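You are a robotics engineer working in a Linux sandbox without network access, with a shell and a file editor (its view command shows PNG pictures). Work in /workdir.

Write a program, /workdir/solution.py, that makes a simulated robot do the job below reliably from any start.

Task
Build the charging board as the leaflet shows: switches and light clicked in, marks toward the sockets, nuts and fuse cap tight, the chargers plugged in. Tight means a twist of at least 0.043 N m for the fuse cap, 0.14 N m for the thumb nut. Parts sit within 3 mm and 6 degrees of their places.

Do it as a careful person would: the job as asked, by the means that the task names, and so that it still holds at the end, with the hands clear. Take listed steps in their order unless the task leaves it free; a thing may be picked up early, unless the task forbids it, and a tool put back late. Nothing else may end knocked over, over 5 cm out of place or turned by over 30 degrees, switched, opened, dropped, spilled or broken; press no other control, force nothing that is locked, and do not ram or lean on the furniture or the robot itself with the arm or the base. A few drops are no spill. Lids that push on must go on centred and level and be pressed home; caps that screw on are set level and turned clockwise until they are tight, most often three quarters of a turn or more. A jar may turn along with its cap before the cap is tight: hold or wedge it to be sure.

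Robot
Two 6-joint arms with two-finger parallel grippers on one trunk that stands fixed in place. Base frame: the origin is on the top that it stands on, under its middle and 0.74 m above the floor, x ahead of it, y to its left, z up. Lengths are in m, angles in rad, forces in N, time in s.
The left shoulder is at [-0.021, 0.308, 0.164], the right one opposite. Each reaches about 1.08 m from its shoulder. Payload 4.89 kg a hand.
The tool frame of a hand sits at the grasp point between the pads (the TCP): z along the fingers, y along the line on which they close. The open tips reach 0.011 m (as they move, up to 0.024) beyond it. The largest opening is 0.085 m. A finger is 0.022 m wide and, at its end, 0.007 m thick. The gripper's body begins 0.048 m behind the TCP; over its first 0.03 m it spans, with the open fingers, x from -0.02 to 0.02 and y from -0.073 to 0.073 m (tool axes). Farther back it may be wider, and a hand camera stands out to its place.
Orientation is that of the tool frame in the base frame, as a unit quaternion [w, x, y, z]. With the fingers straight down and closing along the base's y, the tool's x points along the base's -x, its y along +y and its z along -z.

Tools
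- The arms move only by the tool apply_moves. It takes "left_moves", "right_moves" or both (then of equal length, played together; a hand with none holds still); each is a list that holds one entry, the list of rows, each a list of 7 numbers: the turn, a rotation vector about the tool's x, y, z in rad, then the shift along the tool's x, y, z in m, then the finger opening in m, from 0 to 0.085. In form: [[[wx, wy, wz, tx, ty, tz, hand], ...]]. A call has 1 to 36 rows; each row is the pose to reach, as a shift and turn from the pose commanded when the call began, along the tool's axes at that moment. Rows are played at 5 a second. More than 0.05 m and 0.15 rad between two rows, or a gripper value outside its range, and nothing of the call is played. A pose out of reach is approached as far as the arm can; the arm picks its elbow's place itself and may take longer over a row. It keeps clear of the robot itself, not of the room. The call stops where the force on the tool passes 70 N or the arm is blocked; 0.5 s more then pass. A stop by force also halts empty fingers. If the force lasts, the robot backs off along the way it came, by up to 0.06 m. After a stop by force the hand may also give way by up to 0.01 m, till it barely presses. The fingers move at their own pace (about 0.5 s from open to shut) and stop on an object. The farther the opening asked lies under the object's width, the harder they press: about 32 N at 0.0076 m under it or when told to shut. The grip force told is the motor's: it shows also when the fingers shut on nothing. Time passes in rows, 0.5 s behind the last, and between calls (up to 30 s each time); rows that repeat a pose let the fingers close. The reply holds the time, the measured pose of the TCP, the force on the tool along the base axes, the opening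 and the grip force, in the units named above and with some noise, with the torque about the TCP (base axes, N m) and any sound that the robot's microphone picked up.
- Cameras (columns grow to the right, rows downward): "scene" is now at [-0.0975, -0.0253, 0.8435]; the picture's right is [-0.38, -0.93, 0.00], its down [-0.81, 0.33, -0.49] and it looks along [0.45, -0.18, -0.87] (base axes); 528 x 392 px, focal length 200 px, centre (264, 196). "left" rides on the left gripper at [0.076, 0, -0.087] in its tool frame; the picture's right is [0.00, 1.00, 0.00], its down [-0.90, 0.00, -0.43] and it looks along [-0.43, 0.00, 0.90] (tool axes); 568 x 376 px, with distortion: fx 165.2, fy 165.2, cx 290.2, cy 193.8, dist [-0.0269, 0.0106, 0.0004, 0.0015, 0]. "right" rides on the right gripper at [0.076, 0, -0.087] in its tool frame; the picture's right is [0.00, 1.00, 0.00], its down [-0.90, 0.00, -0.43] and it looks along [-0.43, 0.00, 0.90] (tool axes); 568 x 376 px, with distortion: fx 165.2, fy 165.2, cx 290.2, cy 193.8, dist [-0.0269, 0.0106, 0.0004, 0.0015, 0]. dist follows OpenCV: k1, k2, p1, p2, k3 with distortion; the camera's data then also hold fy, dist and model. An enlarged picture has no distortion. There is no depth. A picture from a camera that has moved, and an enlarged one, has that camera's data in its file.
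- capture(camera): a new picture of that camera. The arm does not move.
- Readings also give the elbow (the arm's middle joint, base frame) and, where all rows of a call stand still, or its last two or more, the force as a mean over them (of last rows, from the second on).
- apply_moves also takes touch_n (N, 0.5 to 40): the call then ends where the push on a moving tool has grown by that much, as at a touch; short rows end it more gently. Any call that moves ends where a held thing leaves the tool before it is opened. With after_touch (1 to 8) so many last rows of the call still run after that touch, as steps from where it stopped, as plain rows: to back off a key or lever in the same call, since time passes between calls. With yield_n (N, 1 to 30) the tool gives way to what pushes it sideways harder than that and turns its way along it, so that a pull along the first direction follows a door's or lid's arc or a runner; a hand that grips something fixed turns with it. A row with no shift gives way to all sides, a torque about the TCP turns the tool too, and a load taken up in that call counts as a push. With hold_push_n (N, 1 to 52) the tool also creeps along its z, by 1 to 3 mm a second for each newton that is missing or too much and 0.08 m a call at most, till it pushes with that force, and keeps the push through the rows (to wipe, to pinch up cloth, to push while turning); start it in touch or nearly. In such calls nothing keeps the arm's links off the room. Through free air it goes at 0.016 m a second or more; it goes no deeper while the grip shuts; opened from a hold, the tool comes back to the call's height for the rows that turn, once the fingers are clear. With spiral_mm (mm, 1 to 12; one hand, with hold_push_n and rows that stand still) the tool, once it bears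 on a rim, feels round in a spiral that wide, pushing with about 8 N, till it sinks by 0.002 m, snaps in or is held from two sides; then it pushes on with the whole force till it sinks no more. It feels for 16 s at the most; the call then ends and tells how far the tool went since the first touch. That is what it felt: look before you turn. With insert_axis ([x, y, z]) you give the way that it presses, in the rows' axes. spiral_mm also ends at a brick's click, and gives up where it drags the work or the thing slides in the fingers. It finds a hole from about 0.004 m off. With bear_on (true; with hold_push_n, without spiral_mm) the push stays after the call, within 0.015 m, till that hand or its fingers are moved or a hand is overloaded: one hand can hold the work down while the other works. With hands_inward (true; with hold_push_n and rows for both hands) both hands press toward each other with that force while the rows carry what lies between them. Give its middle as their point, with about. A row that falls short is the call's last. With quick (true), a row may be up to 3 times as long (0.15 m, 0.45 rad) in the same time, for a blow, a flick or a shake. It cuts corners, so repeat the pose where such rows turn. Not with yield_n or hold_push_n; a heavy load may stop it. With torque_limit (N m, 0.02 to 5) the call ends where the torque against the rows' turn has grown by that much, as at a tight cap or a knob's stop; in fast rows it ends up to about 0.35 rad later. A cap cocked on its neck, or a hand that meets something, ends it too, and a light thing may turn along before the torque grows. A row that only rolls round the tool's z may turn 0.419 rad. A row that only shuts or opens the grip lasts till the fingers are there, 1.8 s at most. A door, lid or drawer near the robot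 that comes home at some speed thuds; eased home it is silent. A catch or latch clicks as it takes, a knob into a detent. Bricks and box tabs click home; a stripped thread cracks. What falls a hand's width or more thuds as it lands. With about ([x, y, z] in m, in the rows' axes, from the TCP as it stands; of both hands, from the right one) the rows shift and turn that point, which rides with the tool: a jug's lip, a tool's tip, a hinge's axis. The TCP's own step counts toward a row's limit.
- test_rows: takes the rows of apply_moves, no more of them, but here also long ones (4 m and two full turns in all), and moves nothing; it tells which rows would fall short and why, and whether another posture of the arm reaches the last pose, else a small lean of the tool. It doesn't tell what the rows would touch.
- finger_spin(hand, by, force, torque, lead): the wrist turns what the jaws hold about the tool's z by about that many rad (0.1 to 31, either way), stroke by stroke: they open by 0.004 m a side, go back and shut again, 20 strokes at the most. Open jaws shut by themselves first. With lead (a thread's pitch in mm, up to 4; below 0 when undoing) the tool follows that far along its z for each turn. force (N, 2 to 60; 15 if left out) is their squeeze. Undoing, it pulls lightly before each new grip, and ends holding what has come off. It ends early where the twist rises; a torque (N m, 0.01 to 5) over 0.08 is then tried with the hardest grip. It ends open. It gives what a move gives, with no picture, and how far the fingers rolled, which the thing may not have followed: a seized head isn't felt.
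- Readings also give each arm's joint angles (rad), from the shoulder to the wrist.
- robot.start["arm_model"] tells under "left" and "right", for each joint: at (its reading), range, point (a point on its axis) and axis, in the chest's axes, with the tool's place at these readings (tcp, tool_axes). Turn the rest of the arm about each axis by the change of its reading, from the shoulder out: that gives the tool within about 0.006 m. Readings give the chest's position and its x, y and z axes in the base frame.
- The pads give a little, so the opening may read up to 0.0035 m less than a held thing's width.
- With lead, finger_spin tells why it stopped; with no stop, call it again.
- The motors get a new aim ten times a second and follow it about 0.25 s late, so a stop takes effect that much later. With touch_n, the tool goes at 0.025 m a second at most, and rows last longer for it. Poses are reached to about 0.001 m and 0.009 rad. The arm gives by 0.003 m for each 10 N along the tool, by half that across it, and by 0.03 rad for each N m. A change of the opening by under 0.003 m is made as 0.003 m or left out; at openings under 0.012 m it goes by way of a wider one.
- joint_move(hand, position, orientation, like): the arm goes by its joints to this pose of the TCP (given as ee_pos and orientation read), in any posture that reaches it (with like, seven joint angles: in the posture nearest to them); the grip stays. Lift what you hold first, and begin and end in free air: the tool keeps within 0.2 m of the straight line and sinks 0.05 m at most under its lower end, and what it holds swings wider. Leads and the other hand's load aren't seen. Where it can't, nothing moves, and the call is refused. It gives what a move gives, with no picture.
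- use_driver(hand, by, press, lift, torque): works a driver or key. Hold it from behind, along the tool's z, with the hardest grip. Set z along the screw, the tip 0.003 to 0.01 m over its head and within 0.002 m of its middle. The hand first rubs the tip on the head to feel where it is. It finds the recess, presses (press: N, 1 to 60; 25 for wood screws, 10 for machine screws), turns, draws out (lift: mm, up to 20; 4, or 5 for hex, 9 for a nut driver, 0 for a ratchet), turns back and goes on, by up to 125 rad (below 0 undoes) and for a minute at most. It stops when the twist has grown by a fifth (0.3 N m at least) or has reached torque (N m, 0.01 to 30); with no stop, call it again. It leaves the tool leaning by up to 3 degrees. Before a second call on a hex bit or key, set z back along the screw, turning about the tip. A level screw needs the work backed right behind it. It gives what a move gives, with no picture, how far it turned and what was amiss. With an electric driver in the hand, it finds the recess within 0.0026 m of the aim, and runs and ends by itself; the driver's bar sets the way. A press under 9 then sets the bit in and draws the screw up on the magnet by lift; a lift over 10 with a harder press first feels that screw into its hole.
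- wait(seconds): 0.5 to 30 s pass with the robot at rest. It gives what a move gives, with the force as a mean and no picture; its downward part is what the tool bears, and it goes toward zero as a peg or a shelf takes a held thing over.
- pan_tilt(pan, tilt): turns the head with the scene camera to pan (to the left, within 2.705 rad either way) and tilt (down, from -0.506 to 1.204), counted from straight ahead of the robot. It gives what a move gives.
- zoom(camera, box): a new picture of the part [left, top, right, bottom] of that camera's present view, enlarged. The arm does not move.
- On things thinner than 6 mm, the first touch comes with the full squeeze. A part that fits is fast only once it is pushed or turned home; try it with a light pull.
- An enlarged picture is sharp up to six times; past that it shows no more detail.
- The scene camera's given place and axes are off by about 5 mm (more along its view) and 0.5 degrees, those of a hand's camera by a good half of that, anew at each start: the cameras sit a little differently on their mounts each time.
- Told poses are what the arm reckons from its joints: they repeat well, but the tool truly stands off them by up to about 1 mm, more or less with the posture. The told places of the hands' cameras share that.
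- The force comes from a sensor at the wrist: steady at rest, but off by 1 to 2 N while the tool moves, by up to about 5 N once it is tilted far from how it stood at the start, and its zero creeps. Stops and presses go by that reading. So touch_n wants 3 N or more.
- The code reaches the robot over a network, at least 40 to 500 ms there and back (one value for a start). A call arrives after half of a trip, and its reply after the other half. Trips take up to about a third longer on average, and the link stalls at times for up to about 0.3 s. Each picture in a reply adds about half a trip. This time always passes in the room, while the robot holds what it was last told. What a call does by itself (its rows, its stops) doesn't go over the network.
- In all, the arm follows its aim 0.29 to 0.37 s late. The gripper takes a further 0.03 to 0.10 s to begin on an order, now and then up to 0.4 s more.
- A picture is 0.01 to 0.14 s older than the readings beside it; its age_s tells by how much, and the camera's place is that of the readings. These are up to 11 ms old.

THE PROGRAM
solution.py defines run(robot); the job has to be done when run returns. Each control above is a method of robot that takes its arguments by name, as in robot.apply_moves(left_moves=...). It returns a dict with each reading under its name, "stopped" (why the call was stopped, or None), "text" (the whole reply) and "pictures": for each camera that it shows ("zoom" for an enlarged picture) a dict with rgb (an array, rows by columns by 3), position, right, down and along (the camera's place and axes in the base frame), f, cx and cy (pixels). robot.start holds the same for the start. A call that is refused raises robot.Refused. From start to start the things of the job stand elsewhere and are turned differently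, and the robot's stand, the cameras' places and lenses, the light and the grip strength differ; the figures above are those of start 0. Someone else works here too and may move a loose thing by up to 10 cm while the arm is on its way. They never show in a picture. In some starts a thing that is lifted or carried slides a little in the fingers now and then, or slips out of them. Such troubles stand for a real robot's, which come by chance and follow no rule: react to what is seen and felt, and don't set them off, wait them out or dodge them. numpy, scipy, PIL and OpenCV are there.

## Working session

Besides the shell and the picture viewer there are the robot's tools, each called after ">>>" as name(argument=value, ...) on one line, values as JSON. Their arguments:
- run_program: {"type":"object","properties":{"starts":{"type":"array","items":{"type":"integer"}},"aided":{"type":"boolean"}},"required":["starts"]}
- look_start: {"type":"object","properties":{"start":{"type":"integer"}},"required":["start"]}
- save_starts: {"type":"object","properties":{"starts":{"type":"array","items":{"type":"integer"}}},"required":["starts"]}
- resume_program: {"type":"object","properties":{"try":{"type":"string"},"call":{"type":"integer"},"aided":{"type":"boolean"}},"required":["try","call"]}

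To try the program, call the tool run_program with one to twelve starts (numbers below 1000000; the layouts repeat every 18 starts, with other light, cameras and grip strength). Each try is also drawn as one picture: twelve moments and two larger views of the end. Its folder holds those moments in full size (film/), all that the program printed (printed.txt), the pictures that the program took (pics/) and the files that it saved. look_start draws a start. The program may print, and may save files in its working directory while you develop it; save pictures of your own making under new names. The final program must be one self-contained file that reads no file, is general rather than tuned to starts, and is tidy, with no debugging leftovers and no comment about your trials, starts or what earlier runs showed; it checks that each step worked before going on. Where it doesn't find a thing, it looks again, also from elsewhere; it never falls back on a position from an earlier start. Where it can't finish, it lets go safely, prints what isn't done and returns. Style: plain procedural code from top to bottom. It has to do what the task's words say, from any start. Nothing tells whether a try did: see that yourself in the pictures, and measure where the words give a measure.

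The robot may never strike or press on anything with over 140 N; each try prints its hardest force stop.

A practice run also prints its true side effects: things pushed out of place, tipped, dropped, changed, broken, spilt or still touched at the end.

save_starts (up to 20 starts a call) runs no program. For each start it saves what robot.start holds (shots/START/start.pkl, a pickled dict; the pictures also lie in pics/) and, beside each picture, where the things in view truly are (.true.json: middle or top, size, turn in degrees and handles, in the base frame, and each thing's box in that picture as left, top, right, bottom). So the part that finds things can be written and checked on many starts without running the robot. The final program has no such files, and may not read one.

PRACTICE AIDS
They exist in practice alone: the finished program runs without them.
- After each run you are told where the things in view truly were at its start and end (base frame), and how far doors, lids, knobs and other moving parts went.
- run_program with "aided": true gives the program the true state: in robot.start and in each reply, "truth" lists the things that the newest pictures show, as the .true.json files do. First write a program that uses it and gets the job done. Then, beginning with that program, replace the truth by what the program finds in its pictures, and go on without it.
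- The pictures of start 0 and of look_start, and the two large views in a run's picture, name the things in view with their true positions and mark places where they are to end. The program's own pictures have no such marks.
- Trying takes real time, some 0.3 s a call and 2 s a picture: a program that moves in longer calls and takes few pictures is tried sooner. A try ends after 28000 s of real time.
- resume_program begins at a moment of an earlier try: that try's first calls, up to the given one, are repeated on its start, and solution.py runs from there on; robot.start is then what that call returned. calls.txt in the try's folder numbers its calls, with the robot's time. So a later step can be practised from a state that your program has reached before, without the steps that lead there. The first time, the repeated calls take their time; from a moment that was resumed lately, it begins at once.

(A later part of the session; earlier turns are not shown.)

```bash
cd /workdir; cat src/10_poses.py src/20_models.py
```

```text
"""Build the charging board of the leaflet: sockets, switches, light, cover, nuts, fuse, cap and chargers.

Things are found by matching small solid models to the pictures. A part that lies wrongly, or where
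no upright grip reaches it, is first set down upright on a free spot (a charger in the wooden rack).
It is then taken from above, lined up with its place in the hand's own picture, and pushed or
screwed home. Poses are 4 x 4 matrices in the base frame.
"""
import cv2
import numpy as np
from scipy.spatial import ConvexHull
from scipy.spatial.transform import Rotation

PI = np.pi
EX, EY, EZ = np.eye(3)
MM = 0.001


# ---------------------------------------------------------------- poses

def turn(vector):
    """Rotation matrix of a rotation vector."""
    return cv2.Rodrigues(np.asarray(vector, float))[0]


def turn_vector(matrix):
    return Rotation.from_matrix(matrix[:3, :3]).as_rotvec()


def pose(place=(0, 0, 0), rotation=None):
    T = np.eye(4)
    T[:3, 3] = place
    if rotation is not None:
        T[:3, :3] = rotation
    return T


def shift(x, y, z):
    return pose((x, y, z))


def spin(axis, angle):
    return pose(rotation=turn(axis * angle))


def inverse(T):
    return pose(-T[:3, :3].T @ T[:3, 3], T[:3, :3].T)


def carry(T, points):
    return np.asarray(points) @ T[:3, :3].T + T[:3, 3]


def nudged(T, change):
    """T shifted by change[:3] and turned about its own origin by change[3:], in the outer axes."""
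    return pose(T[:3, 3] + change[:3], turn(change[3:]) @ T[:3, :3])


def apart(A, B):
    """Distance and angle between two poses."""
    cosine = (np.trace(A[:3, :3].T @ B[:3, :3]) - 1) / 2
    return np.linalg.norm(A[:3, 3] - B[:3, 3]), np.arccos(np.clip(cosine, -1, 1))


# ---------------------------------------------------------------- shapes of the things (mm)

GREY, WHITE, BLACK, SHADE = (85, 90, 93), (195, 197, 190), (30, 31, 33), (110, 111, 102)
BRASS, RED, ORANGE, BROWN, WOOD = (140, 102, 32), (150, 28, 28), (195, 88, 26), (98, 58, 42), (150, 112, 70)
SLOT, WINDOW = (20, 20, 20), (52, 53, 54)
FILM = 0.02
COLUMNS = (-60, 0, 60, 120)
STUDS = ((-159, 4), (159, -4))
HOLDER = (-115, 33)


def block(x, y, width, depth, z0, z1, corner=0.0, edge=0.0):
    """Corner points of a box, with its upright edges (corner) or all its edges (edge) rounded."""
    radius = max(corner, edge)
    arc = np.linspace(0, PI / 2, 5 if radius > 1.5 else 3 if radius else 1)
    points = []
    for lean in arc if edge else [0.0]:
        r = radius - edge * (1 - np.cos(lean))
        inset = edge * (1 - np.sin(lean))
        for sx, sy, z in ((sx, sy, z) for sx in (-1, 1) for sy in (-1, 1) for z in (z0 + inset, z1 - inset)):
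            points += [(x + sx * (width / 2 - radius + r * np.cos(a)), y + sy * (depth / 2 - radius + r * np.sin(a)), z)
                       for a in arc]
    return np.array(points) * MM


def drum(x, y, *rings):
    """Points of an upright body of revolution; each ring is (diameter, height)."""
    angles = np.arange(24) * PI / 12
    return np.array([(x + d / 2 * np.cos(a), y + d / 2 * np.sin(a), z) for d, z in rings for a in angles]) * MM


def patch(x, y, width, depth, z):
    return block(x, y, width, depth, z, z + FILM)


def spot(x, y, diameter, z):
    return drum(x, y, (diameter, z), (diameter, z + FILM))


def slanted(points):
    """Tips what lies above a switch's frame to the slope of its rocker."""
    return points - np.outer((points[:, 2] > 31 * MM) * points[:, 1] * 0.097, EZ)


def shape(solids, spacing=1.5):
    """A model made of convex solids (points, colour): their faces, and samples along their edges."""
    model = {"planes": [], "colours": [], "points": [], "bounds": [], "boxes": []}
    samples = []
    for points, colour in solids:
        hull = ConvexHull(points)
        normals = hull.equations[:, :3]
        middle, half = (points.max(0) + points.min(0)) / 2, np.ptp(points, axis=0) / 2
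        model["planes"].append(hull.equations[np.unique(hull.equations.round(5), axis=0, return_index=True)[1]])
        model["colours"].append(colour)
        model["points"].append(points[hull.vertices])
        model["bounds"].append((middle, np.linalg.norm(points - middle, axis=1).max()))
        if half.min() > 0.8 * MM:
            circular = np.linalg.norm((points - middle)[:, :2], axis=1).max() < 1.01 * half[:2].min()
            model["boxes"].append((pose(middle), half, half[0] if circular else 0.0))
        for i, neighbours in enumerate(hull.neighbors):
            for k, j in enumerate(neighbours):
                bend = normals[i] @ normals[j]
                if j < i or bend > 0.9999:
                    continue
                a, b = points[np.delete(hull.simplices[i], k)]
                length = np.linalg.norm(b - a)
                count = int(length / (spacing * MM) + 0.7)
                samples += [(*(a + (b - a) * (n + 0.5) / count), *((b - a) / length), *normals[i], *normals[j], bend < 0.75)
                            for n in range(count)]
    model["edges"] = np.array(samples)
    model["hull"] = np.vstack(model["points"])[ConvexHull(np.vstack(model["points"])).vertices]
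    model["middle"] = (model["hull"].max(0) + model["hull"].min(0)) / 2
    model["radius"] = np.linalg.norm(model["hull"] - model["middle"], axis=1).max()
    return model


def openings(socket, extra, z, colour):
    """The pockets of the base, or the windows of the cover."""
    holes = [patch(x, 33, socket, socket, z) for x in COLUMNS]
    holes += [patch(x, -37, 22 + extra, 38 + extra, z) for x in COLUMNS]
    holes += [patch(-112, -37, 34 + extra, 38 + extra, z), spot(-157, -45, 13.9 + extra, z)]
    return [(hole, colour) for hole in holes]


def switch_shape(width, rocker, mark):
    return shape([(block(0, 0, width, 38, 0, 18, edge=0.8), BLACK), (block(0, 0, width, 38, 18, 30, edge=0.8), WHITE),
                  (slanted(block(0, 0, width - 4.3, 29.8, 29, 32.6)), rocker),
                  (slanted(block(0, 9.7, 10.1, 5.6, 32.6, 32.7)), mark)], 1.0)


def charger_shape(colour):
    pins = [block(0, 11.1, 3.8, 7.8, -22.2, 0), block(11.1, -11.1, 6, 3.8, -17.4, 0), block(-11.1, -11.1, 6, 3.8, -17.4, 0)]
    return shape([(block(0, 0, 42, 44, 0, 34, edge=4), colour), (patch(0, -7.5, 12, 5, 34), BLACK)]
                 + [(pin, BRASS) for pin in pins], 1.0)


def leaflet_shape():
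    lean = spin(EX, np.arctan2(262, 147))
    model = shape([(carry(lean, block(0, 150, 424, 300, -1, 0)), WHITE)], 5.0)
    model["boxes"] = [(lean @ shift(0, 0.15, -0.01), np.array([0.217, 0.157, 0.015]), 0.0),
                      (shift(0, 0.17, 0.13), np.array([0.217, 0.035, 0.13]), 0.0)]
    return model


MODELS = {
    "base": shape([(block(0, 0, 350, 136, 0, 34, corner=6), WHITE), (drum(*HOLDER, (15.9, 34), (15.9, 47)), BLACK)]
                  + [(drum(x, y, (5.9, 34), (5.9, 51), (4, 52)), BRASS) for x, y in STUDS]
                  + openings(50.8, 0.8, 34, SHADE), 2.0),
    "cover": shape([(block(0, 0, 350, 136, 0, 6, corner=6), BROWN), (block(23.4, -4.7, 219, 11, 6, 21), BROWN),
                    (patch(23.4, -4.7, 218.7, 10.3, 21), WHITE), (spot(*HOLDER, 17.7, 6), WINDOW)]
                   + [(spot(x, y, 7.6, 6), SLOT) for x, y in STUDS] + openings(45.7, 1.8, 6, WINDOW), 2.0),
    "leaflet": leaflet_shape(),
    "rack": shape([(block(0, y, 248, 10, 0, 28.5, edge=0.8), WOOD) for y in (-23, 23)]
                  + [(block(0, 0, 248, 36, 0, 4), (92, 66, 40))], 2.0),
    "stand": shape([(block(0, 0, 40, 40, 0, 12.5, corner=1.2), WOOD)], 1.0),
    "socket": shape([(block(0, 0, 50, 50, 0, 18, corner=3), BLACK), (block(0, 0, 44.1, 44.1, 18, 30, corner=2.5), WHITE),
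                     (patch(0, 11.1, 4.7, 8.7, 30), SLOT), (patch(11.1, -11.1, 7, 4.7, 30), SLOT),
                     (patch(-11.1, -11.1, 7, 4.7, 30), SLOT)], 1.0),
    "main switch": switch_shape(34, RED, WHITE),
    "small switch": switch_shape(22, WHITE, RED),
    "pilot light": shape([(drum(0, 0, (11.7, 0), (13.6, 1), (13.6, 23.8)), BLACK),
                          (drum(0, 0, (13.8, 23.8), (13.8, 31.8), (7.7, 34.9)), ORANGE)], 1.0),
    "thumb nut": shape([(drum(0, 0, (17, 0), (17, 5.8)), (70, 52, 18)), (drum(0, 0, (21.6, 5.8), (21.6, 16.3), (20.6, 17)), BRASS),
                        (spot(0, 0, 8, 17), (45, 32, 10))], 1.0),
    "fuse": shape([(drum(0, 0, (5.5, 0), (5.5, 25)), (150, 145, 135))], 0.7),
    "fuse cap": shape([(drum(0, 0, (23.6, 0), (23.6, 17), (20, 19)), BLACK)], 1.0),
    "white charger": charger_shape(WHITE),
    "black charger": charger_shape(BLACK),
}
COUNTS = {"base": 1, "cover": 1, "leaflet": 1, "rack": 1, "stand": 1, "socket": 4, "main switch": 1, "small switch": 4,
          "pilot light": 1, "thumb nut": 2, "fuse": 1, "fuse cap": 1, "white charger": 2, "black charger": 2}
LARGE = ("base", "cover", "leaflet", "rack")
ROUND = ("pilot light", "thumb nut", "fuse", "fuse cap")
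CHARGERS = ("white charger", "black charger")

state = {"robot": None, "reply": None, "things": [], "held": {}, "opening": {}, "mount": {}, "room": [], "table": None}
```

```bash
cd /workdir; cat src/40_arm.py dev/v0.py
```

```text
# ---------------------------------------------------------------- the arms and what they must keep clear of
# A posture is (heading, reach, height, pitch, bend, roll): the first joint, the TCP's place in the arm's plane,
# the wrist's pitch in that plane, and the last two joints. The left arm is the mirror image of the right one.

HANDS = ("left", "right")
MIRROR = {"left": np.array([1.0, -1, 1]), "right": np.ones(3)}
FOOT = np.array([0.06, -0.42, 0.0])
SHOULDER = FOOT + 0.164 * EZ
UPPER, FORE, OFFSET, WRIST, TOOL = 0.425, 0.392, 0.134, 0.1, 0.2421
WIDEST = 0.085
PACE = np.array([2.4, 4.5, 4.5, 1.4, 1.4, 1.4])
MAST = [(shift(0, 0, 0.02), np.array([0.051, 0.051, 0.02]), 0.051),
        (shift(0, 0, 0.06), np.array([0.045, 0.035, 0.03]), 0.02),
        (shift(-0.028, 0, 0.097), np.array([0.096, 0.026, 0.011]), 0.0),
        (shift(-0.087, 0, 0.45) @ spin(EY, -0.204), np.array([0.02, 0.02, 0.36]), 0.02),
        (shift(-0.14, 0, 0.85), np.array([0.1, 0.1, 0.08]), 0.1)]


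def other(hand):
    return HANDS[hand == "left"]


def tip_reach(opening):
    """How far the finger tips stand beyond the TCP."""
    return np.sqrt(0.0575 ** 2 - (opening / 2 - 0.0055) ** 2) - 0.033


def postures(hand, tools):
    """The postures that give these tool poses."""
    tools = np.reshape(tools, (-1, 4, 4))
    place, x, z = (tools[:, :3, k] * MIRROR[hand] for k in (3, 0, 2))
    wrist = place - TOOL * z - FOOT
    spread = np.maximum(np.hypot(wrist[:, 0], wrist[:, 1]), OFFSET)
    heading = (np.arctan2(wrist[:, 1], wrist[:, 0]) - np.arcsin(OFFSET / spread) + PI) % (2 * PI) - PI
    out = np.stack([np.cos(heading), np.sin(heading), 0 * heading], axis=1)
    pitch = np.arctan2(-np.sum(z * out, axis=1), -z[:, 2])
    bend = np.arccos(np.clip(np.sum(z * np.cross(EZ, out), axis=1), -1, 1))
    zero = np.outer(np.sin(pitch), EZ) - np.cos(pitch)[:, None] * out
    roll = np.arctan2(np.sum(x * np.cross(z, zero), axis=1), np.sum(x * zero, axis=1))
    return np.stack([heading, np.sum((place - FOOT) * out, axis=1), place[:, 2], pitch, bend, roll], axis=1)


def arm(hand, postures_):
    """For each posture: the tool's pose, the links as capsules (start, end, radius), and whether the joints allow it."""
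    heading, reach, height, pitch, bend, roll = np.reshape(postures_, (-1, 6)).T[:, :, None]
    out = np.cos(heading) * EX + np.sin(heading) * EY
    side = np.cross(EZ, out)
    ahead = np.cos(pitch) * out - np.sin(pitch) * EZ
    z = np.cos(bend) * side - np.sin(bend) * (np.sin(pitch) * out + np.cos(pitch) * EZ)
    x = -np.cos(roll) * ahead - np.sin(roll) * np.cross(z, ahead)
    place = FOOT + reach * out + (OFFSET + TOOL * np.cos(bend)) * side + height * EZ
    wrist = place - TOOL * z
    knee = wrist - WRIST * ahead - OFFSET * side
    far, high = np.sum((knee - SHOULDER) * out, axis=1, keepdims=True), (knee - SHOULDER)[:, 2:]
    fold = np.arccos(np.clip((far ** 2 + high ** 2 - UPPER ** 2 - FORE ** 2) / (2 * UPPER * FORE), -1, 1))
    lift = np.arctan2(far, high) - np.arctan2(FORE * np.sin(fold), UPPER + FORE * np.cos(fold))
    elbow = SHOULDER + UPPER * (np.sin(lift) * out + np.cos(lift) * EZ)
    joints = np.hstack([heading, lift, fold, lift + fold - pitch, bend, roll, far + WRIST * np.cos(pitch)])
    allowed = np.all((joints > (-2.92, -1.6, 0.25, -1.1, 0.35, -3.02, 0.07)) & (joints < (2.92, 1.9, 2.82, 4.7, 2.8, 3.02, 2)), axis=1)
    links = [(FOOT + 0 * out, SHOULDER + 0.02 * EZ + 0 * out, 0.064),
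             (SHOULDER + 0.04 * side, SHOULDER + 0.158 * side, 0.062),
             (SHOULDER + 0.138 * side, elbow + 0.138 * side, 0.052),
             (elbow + 0.02 * side, elbow + 0.15 * side, 0.062),
             (elbow + 0.007 * side, knee + 0.007 * side, 0.042),
             (knee - 0.013 * side, knee + 0.127 * side, 0.042),
             (wrist - 0.11 * ahead, wrist + 0.01 * ahead, 0.042),
             (wrist - 0.02 * z, wrist + 0.1 * z, 0.042)]
    mirror = MIRROR[hand]
    x, z = x * mirror, z * mirror
    tools = np.tile(np.eye(4), (len(x), 1, 1))
    tools[:, :3] = np.stack([x, np.cross(z, x), z, place * mirror], axis=2)
    return tools, [(a * mirror, b * mirror, radius) for a, b, radius in links], allowed


def hand_balls(opening):
    """The gripper as balls (x, y, z, radius) in the tool frame."""
    tip, y = tip_reach(opening), opening / 2
    lever = np.array([0.057 + 0.1 * opening, -0.062 - 0.29 * opening])
    knuckle = np.array([y + 0.025, tip - 0.048])
    finger = [(x, y + 0.0035, tip - z, 0.0035) for x in (-0.0075, -0.0025, 0.0025, 0.0075) for z in (0.0035, 0.009, 0.016, 0.024, 0.032)]
    finger += [(x, y + d, tip, 0.0) for x in (-0.011, 0.011) for d in (0, 0.007)]
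    finger += [(x, y + 0.009, tip - z, 0.004) for x in (-0.004, 0.004) for z in (0.01, 0.018, 0.027)]
    finger += [(x, y + 0.01, tip - 0.044, 0.009) for x in (-0.009, 0.009)]
    finger += [(x, 0.5 * y + 0.011, 0.5 * tip - 0.061, 0.009) for x in (-0.012, 0.012)]
    finger += [(x, *(knuckle + (lever - knuckle) * k), 0.0085) for x in (-0.007, 0.007) for k in (0, 0.33, 0.67, 1)]
    finger += [(0, 0.012, -0.067, 0.02), (0, 0.024, -0.085, 0.021)]
    body = [(0, 0, -0.122, 0.041), (0.026, 0, -0.108, 0.013), (0.082, 0, -0.098, 0.021), (0.055, 0, -0.112, 0.012),
            (-0.041, 0, -0.095, 0.022), (-0.041, 0, -0.112, 0.022)]
    return np.vstack([finger, np.array(finger) * (1, -1, 1, 1), body])


def load_balls(kind, grip):
    """A held thing as balls in the tool frame; grip is its pose in that frame."""
    balls = []
    for frame, half, _ in MODELS[kind]["boxes"]:
        radius = min(half.min(), 0.004)
        step = 0.02 if kind in LARGE else 0.014
        axes = [np.linspace(radius - h, h - radius, int(2 * (h - radius) / step) + 2) for h in half]
        points = np.unique(np.stack(np.meshgrid(*axes), axis=-1).reshape(-1, 3), axis=0)
        balls += [(*point, radius) for point in carry(grip @ frame, points)]
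    return np.array(balls)


def obstacles(without=()):
    """Boxes (frame, half size, corner radius) round the things on the table, but for those named."""
    return [(thing["T"] @ frame, half, corner) for thing in state["things"]
            if not any(thing is skipped for skipped in without) for frame, half, corner in MODELS[thing["kind"]]["boxes"]]


def box_gaps(balls, boxes, within=0.04):
    """For each set of balls (set, ball, 4), its least gap to the boxes, up to within."""
    gaps = np.full(len(balls), within)
    if not len(boxes) or not len(balls):
        return gaps
    frames, halves = np.array([box[0] for box in boxes]), np.array([box[1] for box in boxes])
    extents = np.einsum("nij,nj->ni", np.abs(frames[:, :3, :3]), halves) + within
    lows, highs = frames[:, :3, 3] - extents, frames[:, :3, 3] + extents
    low, high = balls[..., :3] - balls[..., 3:], balls[..., :3] + balls[..., 3:]
    near = np.all((low.min(1)[:, None] < highs) & (high.max(1)[:, None] > lows), axis=2)
    for k in np.flatnonzero(near.any(0)):
        sets = np.flatnonzero(near[:, k])
        i, j = np.nonzero(low[sets, :, 2] < highs[k, 2])
        chosen, corner = balls[sets[i], j], boxes[k][2]
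        q = np.abs((chosen[:, :3] - frames[k, :3, 3]) @ frames[k, :3, :3]) - halves[k] + (corner, corner, 0)
        flat = np.hypot(np.maximum(q[:, 0], 0), np.maximum(q[:, 1], 0)) + np.minimum(q[:, :2].max(1), 0) - corner
        gap = np.hypot(np.maximum(flat, 0), np.maximum(q[:, 2], 0)) + np.minimum(np.maximum(flat, q[:, 2]), 0)
        np.minimum.at(gaps, sets[i], gap - chosen[:, 3])
    return gaps


def capsule_gaps(balls, capsules):
    """For each set of balls, its least gap to the capsules (one for all sets, or one for each)."""
    gaps = np.full(max([len(balls)] + [len(a) for a, _, _ in capsules]), np.inf)
    for a, b, radius in capsules:
        axis, offset = (b - a)[:, None], balls[..., :3] - a[:, None]
        along = np.clip(np.sum(offset * axis, axis=2) / np.sum(axis * axis, axis=2), 0, 1)
        gaps = np.minimum(gaps, (np.linalg.norm(offset - along[..., None] * axis, axis=2) - balls[..., 3]).min(1) - radius)
    return gaps


def placed(tools, balls):
    """Balls of the tool frame, for each tool pose."""
    points = np.einsum("nij,kj->nki", tools[:, :3, :3], balls[:, :3]) + tools[:, None, :3, 3]
    return np.concatenate([points, np.broadcast_to(balls[None, :, 3:], (*points.shape[:2], 1))], axis=2)


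def link_balls(links):
    balls = []
    for a, b, radius in links:
        for k in np.linspace(0, 1, int(np.linalg.norm(b[0] - a[0]) / (0.7 * radius)) + 2):
            balls.append(np.hstack([a + (b - a) * k, np.full((len(a), 1), radius)]))
    return np.stack(balls, axis=1)


def whole_arm(hand, postures_):
    """An arm with its empty hand, as capsules."""
    tools, links, _ = arm(hand, postures_)
    ends = [((0, 0, -0.1), (0, 0, -0.03), 0.045), ((0, -0.05, -0.06), (0, 0.05, -0.06), 0.045),
            ((0, -0.04, -0.005), (0, 0.04, -0.005), 0.03), ((-0.04, 0, -0.1), (0.08, 0, -0.1), 0.028)]
    return links + [(tools[:, :3] @ (*a, 1), tools[:, :3] @ (*b, 1), radius) for a, b, radius in ends]


def slack(hand, postures_, gripper, boxes, beside, margin, load=None, rest_margin=0.0):
    """By how much each posture keeps more than the needed room; below zero it is not to be taken.

    The gripper's balls keep margin from the table and the boxes, and those of a load keep rest_margin.
    Everything keeps a fixed room from the wall, the mast, its own arm and the capsules beside.
    """
    postures_ = np.reshape(postures_, (-1, 6))
    result = np.full(len(postures_), -1.0)
    allowed = np.flatnonzero(arm(hand, postures_)[2])
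    for first in range(0, len(allowed), 300):
        chosen = allowed[first:first + 300]
        tools, links, _ = arm(hand, postures_[chosen])
        fingers, upper, lower = placed(tools, gripper), link_balls(links[1:4]), link_balls(links[4:])
        limbs = np.concatenate([upper, lower], axis=1)
        gaps = [box_gaps(fingers, boxes) - margin, (fingers[..., 2] - fingers[..., 3]).min(1) - margin,
                box_gaps(limbs, boxes) - max(margin, 0.012), (limbs[..., 2] - limbs[..., 3]).min(1) - 0.012]
        if load is not None:
            carried = placed(tools, load)
            gaps += [box_gaps(carried, boxes) - rest_margin, (carried[..., 2] - carried[..., 3]).min(1) - rest_margin]
            fingers = np.concatenate([fingers, carried], axis=1)
        everything = np.concatenate([fingers, limbs], axis=1)
        outer = np.concatenate([fingers, link_balls(links[6:])], axis=1)
        gaps += [box_gaps(everything, state["room"]) - 0.02, box_gaps(everything, MAST) - 0.005,
                 capsule_gaps(everything, beside) - 0.012, capsule_gaps(lower, links[:2]) - 0.012,
                 capsule_gaps(outer, links[:3]) - 0.012, capsule_gaps(fingers, links[4:6]) - 0.004]
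        result[chosen] = np.min(gaps, axis=0)
    return result
import cv2
import numpy as np
from scipy.spatial import ConvexHull
from scipy.spatial.transform import Rotation

PI = np.pi
EX, EY, EZ = np.eye(3)
MM = 0.001


# ---------------------------------------------------------------- poses

def turn(vector):
    """Rotation matrix of a rotation vector."""
    return cv2.Rodrigues(np.asarray(vector, float))[0]


def turn_vector(matrix):
    return Rotation.from_matrix(matrix[:3, :3]).as_rotvec()


def pose(place=(0, 0, 0), rotation=None):
    T = np.eye(4)
    T[:3, 3] = place
    if rotation is not None:
        T[:3, :3] = rotation
    return T


def shift(x, y, z):
    return pose((x, y, z))


def spin(axis, angle):
    return pose(rotation=turn(axis * angle))


def inverse(T):
    return pose(-T[:3, :3].T @ T[:3, 3], T[:3, :3].T)


def carry(T, points):
    return np.asarray(points) @ T[:3, :3].T + T[:3, 3]


def nudged(T, change):
    """T shifted by change[:3] and turned about its own origin by change[3:], in the outer axes."""
    return pose(T[:3, 3] + change[:3], turn(change[3:]) @ T[:3, :3])


def apart(A, B):
    """Distance and angle between two poses."""
    cosine = (np.trace(A[:3, :3].T @ B[:3, :3]) - 1) / 2
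    return np.linalg.norm(A[:3, 3] - B[:3, 3]), np.arccos(np.clip(cosine, -1, 1))


# ---------------------------------------------------------------- shapes of the things (mm)

def block(x, y, width, depth, z0, z1, corner=0.0, edge=0.0):
    """Corner points of a box, with its upright edges (corner) or all its edges (edge) rounded."""
    radius = max(corner, edge)
    arc = np.linspace(0, PI / 2, 5 if radius > 1.5 else 3 if radius else 1)
    points = []
    for lean in arc if edge else [0.0]:
        r = radius - edge * (1 - np.cos(lean))
        inset = edge * (1 - np.sin(lean))
        for sx, sy, z in ((sx, sy, z) for sx in (-1, 1) for sy in (-1, 1) for z in (z0 + inset, z1 - inset)):
            points += [(x + sx * (width / 2 - radius + r * np.cos(a)), y + sy * (depth / 2 - radius + r * np.sin(a)), z)
                       for a in arc]
    return np.array(points) * MM


def drum(x, y, *rings):
    """Points of an upright body of revolution; each ring is (diameter, height)."""
    angles = np.arange(24) * PI / 12
    return np.array([(x + d / 2 * np.cos(a), y + d / 2 * np.sin(a), z) for d, z in rings for a in angles]) * MM


def shape(solids, spacing=1.5):
    """A model made of convex solids (points, colour): their faces, and samples along their edges."""
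    model = {"planes": [], "colours": [], "points": [], "bounds": []}
    samples = []
    for points, colour in solids:
        hull = ConvexHull(points)
        normals = hull.equations[:, :3]
        model["planes"].append(hull.equations[np.unique(hull.equations.round(5), axis=0, return_index=True)[1]])
        model["colours"].append(colour)
        model["points"].append(points[hull.vertices])
        middle = (points.min(0) + points.max(0)) / 2
        model["bounds"].append((middle, np.linalg.norm(points - middle, axis=1).max()))
        for i, neighbours in enumerate(hull.neighbors):
            for k, j in enumerate(neighbours):
                bend = normals[i] @ normals[j]
                if j < i or bend > 0.9999:
                    continue
                a, b = points[np.delete(hull.simplices[i], k)]
                length = np.linalg.norm(b - a)
                count = int(length / (spacing * MM) + 0.7)
                samples += [(*(a + (b - a) * (n + 0.5) / count), *((b - a) / length), *normals[i], *normals[j], bend < 0.75)
                            for n in range(count)]
    model["edges"] = np.array(samples)
    return model


# ---------------------------------------------------------------- matching models to pictures

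def project(picture, points):
    """Pixel places (array indices) of points given in the picture's outer frame."""
    v = (points - picture["T"][:3, 3]) @ picture["T"][:3, :3]
    return v[..., :2] / np.maximum(v[..., 2:], 1e-3) * picture["f"] + picture["centre"]


def first_hit(model, eye, targets):
    """For rays from eye through targets (model frame): where each first meets a solid, as a fraction, and which."""
    rays = targets - eye
    reach = np.linalg.norm(rays, axis=1)
    nearest = np.full(len(rays), np.inf)
    which = np.full(len(rays), -1)
    for index, (planes, (middle, radius)) in enumerate(zip(model["planes"], model["bounds"])):
        towards = middle - eye
        near = np.flatnonzero(towards @ towards - (rays @ towards / reach) ** 2 < radius ** 2)
        if not len(near):
            continue
        slope = rays[near] @ planes[:, :3].T
        slope[slope == 0] = 1e-12
        t = -(planes[:, :3] @ eye + planes[:, 3]) / slope
        enter = np.where(slope < 0, t, -np.inf).max(1)
        leave = np.where(slope > 0, t, np.inf).min(1)
        hit = (enter < leave) & (enter > 0) & (enter < nearest[near])
        nearest[near[hit]] = enter[hit]
        which[near[hit]] = index
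    return nearest, which


def visible_edges(picture, model, T, blockers=(), most=500):
    """The model's edge samples in view: points, tangents, and the colour step expected across each."""
    eye = carry(inverse(T), picture["T"][:3, 3])
    edges = model["edges"]
    rays = edges[:, :3] - eye
    front = [np.sum(rays * edges[:, k:k + 3], axis=1) < 0 for k in (6, 9)]
    edges = edges[(front[0] != front[1]) | (front[0] & (edges[:, 12] > 0))]
    pixels = project(picture, carry(T, edges[:, :3]))
    size = np.array(picture["rgb"].shape[1::-1])
    edges = edges[np.all((pixels > 4) & (pixels < size - 5), axis=1)]
    edges = edges[np.linspace(0, len(edges) - 1, min(most, len(edges))).astype(int)]
    points, tangents = edges[:, :3], edges[:, 3:6]
    across = np.cross(points - eye, tangents)
    reach = np.linalg.norm(points - eye, axis=1)
    lengths = np.linalg.norm(across, axis=1)
    across *= (np.maximum(0.4 * MM, 0.8 * reach / picture["f"]) / np.maximum(lengths, 1e-9))[:, None]
    probes = np.vstack([points, points + across, points - across])
    depth, which = (a.reshape(3, -1) for a in first_hit(model, eye, probes))
    keep = ((1 - depth[0]) * reach < 0.6 * MM) & (lengths > 0.25 * reach)
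    for other, place in blockers:
        local = inverse(place) @ T
        wide = np.vstack([points, points + 3 * across, points - 3 * across])
        keep &= first_hit(other, carry(local, eye), carry(local, wide))[0].reshape(3, -1).min(0) > 1
    colours = np.array(model["colours"] + [picture["ground"]], float)
    step = np.sqrt(colours[which[1]]) - np.sqrt(colours[which[2]])
    return points[keep], tangents[keep], step[keep]


def edge_pixels(picture, T, points, tangents):
    """Where edge samples fall in the picture, and the unit normals of their edges there."""
    pixels = project(picture, carry(T, points))
    along = project(picture, carry(T, points + 1e-4 * tangents)) - pixels
    along /= np.maximum(np.linalg.norm(along, axis=1, keepdims=True), 1e-9)
    return pixels, np.stack([-along[:, 1], along[:, 0]], axis=1)


def edge_strength(change, step):
    """How well measured colour changes (..., sample, 3) answer to the expected steps."""
    size = np.linalg.norm(step, axis=-1)
    signed = np.sum(change * step / np.maximum(size, 1e-6)[:, None], axis=-1)
    plain = np.linalg.norm(change, axis=-1)
    return np.where(size > 1.5, np.maximum(signed, 0.3 * plain), 0.6 * plain)


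def find_edges(picture, pixels, normals, step, reach):
    """Offset along each normal to the best edge within reach pixels, and that edge's strength."""
    offsets = np.arange(-reach - 1, reach + 1.01, 0.5)
    spots = (pixels + offsets[:, None, None] * normals).astype(np.float32)
    profile = cv2.remap(picture["root"], spots[..., 0], spots[..., 1], cv2.INTER_LINEAR, borderMode=cv2.BORDER_REPLICATE)
    strength = edge_strength(profile[2:] - profile[:-2], step)
    offsets = offsets[1:-1]
    peak = (strength[1:-1] >= strength[:-2]) & (strength[1:-1] > strength[2:])
    merit = np.sqrt(strength[1:-1]) * peak * np.exp(-(offsets[1:-1, None] / reach) ** 2)
    best, n = merit.argmax(0) + 1, np.arange(len(pixels))
    a, b, c = strength[best - 1, n], strength[best, n], strength[best + 1, n]
    fine = np.clip(0.25 * (a - c) / np.minimum(a - 2 * b + c, -1e-9), -0.25, 0.25)
    return offsets[best] + fine, b * (merit.max(0) > 0)


def prepare(raw, T):
    rgb = raw["rgb"]
    root = cv2.GaussianBlur(np.sqrt(rgb.astype(np.float32)), (0, 0), 0.9)
    return {"rgb": rgb, "root": root, "T": T, "f": raw["f"], "centre": np.array([raw["cx"], raw["cy"]]) - 0.5,
            "ground": (85, 90, 93)}
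```

```bash
cd /workdir; cat dev/xlib.py dev/meas.py dev/meas2.py
```

```text
import numpy as np, time, pickle
from PIL import Image
from scipy.spatial.transform import Rotation as Rot
np.set_printoptions(precision=4, suppress=True, linewidth=160)
S={}
def qmat(q): return Rot.from_quat([q[1],q[2],q[3],q[0]]).as_matrix()
def mquat(R):
    q=Rot.from_matrix(R).as_quat(); return [q[3],q[0],q[1],q[2]]
def rv(v): return Rot.from_rotvec(v).as_matrix()
def down(yaw,tilt=0.):
    # camera side (tool +x) points to yaw; tilt>0 leans the body to the camera side
    return rv([0,0,yaw])@np.diag([1.,-1,-1])@rv([0,-tilt,0])
def init(robot):
    S['robot']=robot; S['r']=robot.start
    for h in ('left','right'):
        S[h]=[np.array(robot.start[h+'_ee_pos']),qmat(robot.start[h+'_orientation']),min(0.085,robot.start[h+'_opening'])]
def meas(h):
    r=S['r']; return np.array(r[h+'_ee_pos']),qmat(r[h+'_orientation'])
def sync(h):
    S[h][0],S[h][1]=meas(h)
def move(h,p=None,R=None,o=None,step=0.045,rstep=0.14,hold=0,**kw):
    p0,R0,o0=S[h]
    p=p0 if p is None else np.array(p,float); R=R0 if R is None else R; o=o0 if o is None else o
    w=Rot.from_matrix(R0.T@R).as_rotvec()
    n=int(max(1,np.ceil(np.linalg.norm(p-p0)/step),np.ceil(np.linalg.norm(w)/rstep)))
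    poses=[(p0+(p-p0)*k/n,R0@rv(w*k/n)) for k in range(1,n+1)]
    poses+=[poses[-1]]*hold
    for i in range(0,len(poses),36):
        a,A,_=S[h]
        rows=[[*map(float,Rot.from_matrix(A.T@Q).as_rotvec()),*map(float,A.T@(q-a)),float(o)] for q,Q in poses[i:i+36]]
        r=S['robot'].apply_moves(**{h+'_moves':[rows]},**kw)
        S['r']=r
        S[h]=[*poses[i:i+36][-1],o]
        if r['stopped']:
            print('STOP',r['stopped']); sync(h); break
    return r
def jmove(h,p,R,like=None):
    kw={} if like is None else {'like':list(map(float,like))}
    r=S['robot'].joint_move(hand=h,position=list(map(float,p)),orientation=list(map(float,mquat(R))),**kw)
    S['r']=r; S[h][0]=np.array(p,float); S[h][1]=R
    return r
CAM={}
def distort(c,P):
    v=np.atleast_2d(P)-c['position']
    x=v@c['right']/(v@c['along']); y=v@c['down']/(v@c['along'])
    if 'dist' in c:
        k1,k2,p1,p2,k3=c['dist']; r2=x*x+y*y; g=1+k1*r2+k2*r2*r2+k3*r2**3
        x,y=x*g+2*p1*x*y+p2*(r2+2*x*x), y*g+p1*(r2+2*y*y)+2*p2*x*y
    return np.stack([c['f']*x+c['cx'],c.get('fy',c['f'])*y+c['cy']],-1)
def cam_now(h):
    c0=S['robot'].start['pictures'][h]
    if h=='scene': return c0
    p0=np.array(S['robot'].start[h+'_ee_pos']); R0=qmat(S['robot'].start[h+'_orientation'])
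    p,R=meas(h); D=R@R0.T
    c=dict(c0); c['position']=p+D@(c0['position']-p0)
    for k in ('right','down','along'): c[k]=D@c0[k]
    return c
def save(name,pic,h=None):
    Image.fromarray(pic['rgb']).save(name+'.png')
    pickle.dump({'pic':pic,'r':{k:v for k,v in S['r'].items() if k!='pictures'}},open(name+'.pkl','wb'))
def zoom_at(h,P,times,name):
    c=cam_now(h); u,v=distort(c,P)[0]; H,W=c['rgb'].shape[:2]
    w,hh=W/times/2,H/times/2
    u=np.clip(u,w,W-w); v=np.clip(v,hh,H-hh)
    r=S['robot'].zoom(camera=h,box=[int(round(u-w)),int(round(v-hh)),int(round(u+w)),int(round(v+hh))])
    save(name,r['pictures']['zoom']); return r['pictures']['zoom']
def cap(h,name):
    r=S['robot'].capture(camera=h); save(name,r['pictures'][h]); return r['pictures'][h]
MIR=np.diag([1.,-1,1])
LO=np.array([-2.96706,-1.65806,0.03491,-1.15192,-2.96706,-3.05433]); HI=np.array([2.96706,1.95477,2.86234,4.76475,2.96706,3.05433])
B0=np.array([0.06,-0.42,0.164])
def fk(h,q):
    R1=rv([0,0,q[0]]); r,t,z=R1.T
    a=q[1]+q[2]; b=a-q[3]
    E=B0+0.007*t+0.425*(np.sin(q[1])*r+np.cos(q[1])*z)
    W1=E+0.392*(np.sin(a)*r+np.cos(a)*z)
    C=W1+0.127*t+0.1*(np.cos(b)*r-np.sin(b)*z)
    R=R1@rv([0,b,0])@rv([np.pi/2-q[4],0,0])@np.diag([-1.,1,-1])@rv([0,0,q[5]])
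    p=C+0.2421*R[:,2]
    return (p,R) if h=='right' else (MIR@p,MIR@R@MIR)
def ik(h,p,R,flip=1):
    if h=='left': p,R=MIR@p,MIR@R@MIR
    C=p-0.2421*R[:,2]-B0; n=np.hypot(C[0],C[1])
    if n<0.136: return None
    q1=np.arctan2(C[1],C[0])-np.arcsin(0.134/n)
    q1=(q1+np.pi)%(2*np.pi)-np.pi
    R1=rv([0,0,q1]); r,t,z=R1.T; zt=R[:,2]
    q6=flip*np.arccos(np.clip(zt@t,-1,1)); d=(zt-np.cos(q6)*t)/np.sin(q6)
    b=np.arctan2(-d@r,-d@z)
    x,y=C@r-0.1*np.cos(b),C[2]+0.1*np.sin(b)
    c=(x*x+y*y-0.425**2-0.392**2)/(2*0.425*0.392)
    if abs(c)>1: return None
    q4=np.arccos(c); q2=np.arctan2(x,y)-np.arctan2(0.392*np.sin(q4),0.425+0.392*c)
    q5=(q2+q4-b+1.335)%(2*np.pi)-1.335
    M=(R1@rv([0,b,0])@rv([np.pi/2-q6,0,0])@np.diag([-1.,1,-1])).T@R
    q=np.array([q1,q2,q4,q5,q6,np.arctan2(M[1,0],M[0,0])])
    return q if np.all(q>LO) and np.all(q<HI) else None
def qnow(h):
    q=S['r'][h+'_joint angles']; return np.array([q[0],q[1],*q[3:]])
def go(h,p,R,flip=1):
    q=ik(h,np.array(p,float),R,flip)
    if q is None: print('no ik',h,p); return False
    try: jmove(h,p,R,[q[0],q[1],0,*q[2:]])
    except S['robot'].Refused as e: print('refused',h,p,e); return False
    return True
def view(h,P,yaw,H,off=0.0,tilt=0.):
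    # tool pose whose camera is H above P, and off behind it (on the camera side)
    R=down(yaw,tilt); c=np.array(P,float)+[off*np.cos(yaw),off*np.sin(yaw),H]
    return c-R@[0.076,0,-0.087],R
def test(h,poses,o=0.05):
    a,A,_=S[h]
    rows=[[*map(float,Rot.from_matrix(A.T@Q).as_rotvec()),*map(float,A.T@(np.array(q)-a)),float(o)] for q,Q in poses]
    return S['robot'].test_rows(**{h+'_moves':[rows]})
import numpy as np, pickle, cv2, sys
from scipy.spatial.transform import Rotation as Rot
np.set_printoptions(precision=4, suppress=True, linewidth=160)
def rv(v): return Rot.from_rotvec(v).as_matrix()
def load(f): return pickle.load(open(f,'rb'))['pic']
def proj(c,P):
    v=np.atleast_2d(P)-c['position']; z=v@c['along']
    return np.stack([c['f']*(v@c['right'])/z+c['cx'],c['f']*(v@c['down'])/z+c['cy']],-1)
def ortho(c,org,yaw,z,half,res=0.0002,grid=0.01):
    xs=np.arange(-half[0],half[0],res); ys=np.arange(half[1],-half[1],-res)
    X,Y=np.meshgrid(xs,ys); P=np.stack([X,Y,0*X],-1).reshape(-1,3)@rv([0,0,yaw]).T+[org[0],org[1],z]
    uv=proj(c,P).reshape(*X.shape,2).astype(np.float32)-0.5
    im=cv2.remap(c['rgb'],uv[...,0],uv[...,1],cv2.INTER_LINEAR)
    if grid:
        for k in range(-40,41):
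            u=int(round((k*grid+half[0])/res)); v=int(round((half[1]-k*grid)/res))
            if 0<=u<im.shape[1]: im[::4,u]=(0,255,255); cv2.putText(im,str(k),(u+1,10),0,0.35,(0,255,255))
            if 0<=v<im.shape[0]: im[v,::4]=(0,255,255); cv2.putText(im,str(k),(0,v-1),0,0.35,(0,255,255))
    return im
def sv(f,im): cv2.imwrite(f,im[...,::-1])
exec(open('/workdir/dev/v0.py').read())
import pickle
np.set_printoptions(precision=4, suppress=True, linewidth=170)
WHITE=(205,205,198); BLACK=(28,28,30); SHADE=(110,110,100); BRASS=(150,110,35); RED=(150,28,28); ORANGE=(200,90,25); BROWN=(95,55,38); WOOD=(155,115,70); DARK=(45,45,45)
def loadp(f):
    c=pickle.load(open(f,'rb'))['pic']
    T=pose(c['position'],Rotation.from_matrix(np.stack([c['right'],c['down'],c['along']],1)).as_matrix())
    p=prepare(c,T); p['T0']=T; p['f0']=p['f']; return p
def withcal(p,cal):
    q=dict(p); q['T']=p['T0']@pose(cal[:3],turn(cal[3:6]))
    if len(cal)>6: q['f']=p['f0']*(1+cal[6])
    return q
def draw(p,model,T,blockers=(),scale=1):
    P,Tn,st=visible_edges(p,model,T,blockers,most=1500); uv=project(p,carry(T,P))
    im=cv2.resize(p['rgb'],None,fx=scale,fy=scale,interpolation=cv2.INTER_CUBIC)
    for (u,v),s in zip(uv,st):
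        cv2.circle(im,(int(round((u+.5)*scale-.5)),int(round((v+.5)*scale-.5))),1 if scale>1 else 0,(0,255,0) if np.linalg.norm(s)>1.5 else (255,0,255),-1)
    return im
def sv(f,im): cv2.imwrite(f,im[...,::-1])
def tile(ims,n):
    ims=list(ims)+[0*ims[0]]*(-len(ims)%n)
    return np.vstack([np.hstack(ims[i:i+n]) for i in range(0,len(ims),n)])
def bundle(objs,cals,free_cal=True,reaches=(14,10,7,5,4,3,2,2,2),jitter=0.0003):
    """objs: list of dict(build, prm{name:val}, free[names], T, pics[(pic,calname)], sig(6)); cals: {name:vec}"""
    for reach in reaches:
        cols={}; 
        def col(k,s):
            if k not in cols: cols[k]=(len(cols),s)
            return cols[k][0]
        blocks=[]
        for oi,o in enumerate(objs):
            sol=o['build'](**o['prm']); m=shape(sol,o.get('sp',1.5)); o['m']=m
            pert={}
            for k in o['free']:
                pert[k]=[a[0]-b[0] for a,b in zip(o['build'](**{**o['prm'],k:o['prm'][k]+0.01}),sol)]
            allp=np.vstack([s[0] for s in sol])
            for pi,(p0,cn) in enumerate(o['pics']):
                j=p0.setdefault('j',np.zeros(3))
                def cam(c,j): 
                    q=withcal(p0,c); q['T']=shift(*j)@q['T']; return q
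                p=cam(cals[cn],j); T=o['T']
                P,Tn,st=visible_edges(p,m,T,most=900)
                if len(P)<5: continue
                uv,n=edge_pixels(p,T,P,Tn); d,s=find_edges(p,uv,n,st,reach)
                w=np.minimum(s/0.35,1)*(s>0.06)/(1+(d/(0.25*reach))**2)**2
                J={}
                f=lambda p,T,P:np.sum((project(p,carry(T,P))-uv)*n,1)
                for k in range(6):
                    e=np.eye(6)[k]*1e-6
                    J[col(('T',oi,k),o['sig'][k])]=f(p,nudged(T,e),P)/1e-6
                if free_cal:
                    for k in range(len(cals[cn])):
                        J[col(('c',cn,k),[.003,.003,.003,.006,.006,.006,.01][k])]=f(cam(cals[cn]+np.eye(len(cals[cn]))[k]*1e-6,j),T,P)/1e-6
                for k in range(3):
                    J[col(('j',id(p0),k),jitter)]=f(cam(cals[cn],j+np.eye(3)[k]*1e-6),T,P)/1e-6
                    JJ[id(p0)]=p0
                if pert:
                    # interpolate vertex displacement along each sample's edge
                    D=allp[None]-P[:,None]; t=np.einsum('nmk,nk->nm',D,Tn); off=np.linalg.norm(D-t[...,None]*Tn[:,None],axis=2)
                    on=off<1e-7
                    ia=np.where(on&(t>0),t,9).argmin(1); ib=np.where(on&(t<0),-t,9).argmin(1); ar=np.arange(len(P))
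                    ta,tb=t[ar,ia],-t[ar,ib]
                    for k in pert:
                        dp=np.vstack(pert[k]); dd=(dp[ia]*tb[:,None]+dp[ib]*ta[:,None])/(ta+tb)[:,None]
                        J[col(('p',oi,k),3.0)]=f(p,T,P+dd)/0.01
                blocks.append((J,d,w,oi))
        N=len(cols); H=np.zeros((N,N)); g=np.zeros(N)
        for J,d,w,oi in blocks:
            idx=list(J); A=np.stack([J[i] for i in idx],1); H[np.ix_(idx,idx)]+=A.T@(A*w[:,None])/4; g[idx]+=A.T@(w*d)/4
        for k,(i,s) in cols.items():
            H[i,i]+=1/s**2
            if k[0]=='j': g[i]-=JJ[k[1]]['j'][k[2]]/s**2
            if k[0]=='c': g[i]-=cals[k[1]][k[2]]/s**2
        x=np.linalg.solve(H,g); sd=np.sqrt(np.diag(np.linalg.inv(H)))
        for oi,o in enumerate(objs):
            o['T']=nudged(o['T'],np.array([x[cols[('T',oi,k)][0]] for k in range(6)])); o['sd']={}
        for k,(i,s) in cols.items():
            if k[0]=='c': cals[k[1]][k[2]]+=x[i]
            if k[0]=='p': objs[k[1]]['prm'][k[2]]+=x[i]; objs[k[1]]['sd'][k[2]]=sd[i]
            if k[0]=='j': JJ[k[1]]['j'][k[2]]+=x[i]
    for oi,o in enumerate(objs):
        d=np.concatenate([b[1] for b in blocks if b[3]==oi]); 
        print(o['build'].__name__,'pos',o['T'][:3,3],'yaw %.2f'%np.degrees(np.arctan2(o['T'][1,1],o['T'][0,1])-PI/2),'med|d| %.2f'%np.median(abs(d)),' '.join('%s=%.2f%s'%(k,o['prm'][k],'?' if o['sd'].get(k,9)>0.25 else '') for k in o['free']))
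    print(cals)
JJ={}
def show(o,cals,idx=None,scale=1):
    out=[]
    for p0,cn in (o['pics'] if idx is None else [o['pics'][i] for i in idx]):
        q=withcal(p0,cals[cn]); q['T']=shift(*p0.get('j',np.zeros(3)))@q['T']
        out.append(draw(q,shape(o['build'](**o['prm']),o.get('sp',1.5)),o['T'],scale=scale))
    return out
FLAT=[.01,.01,1e-6,1e-6,1e-6,.1]
```

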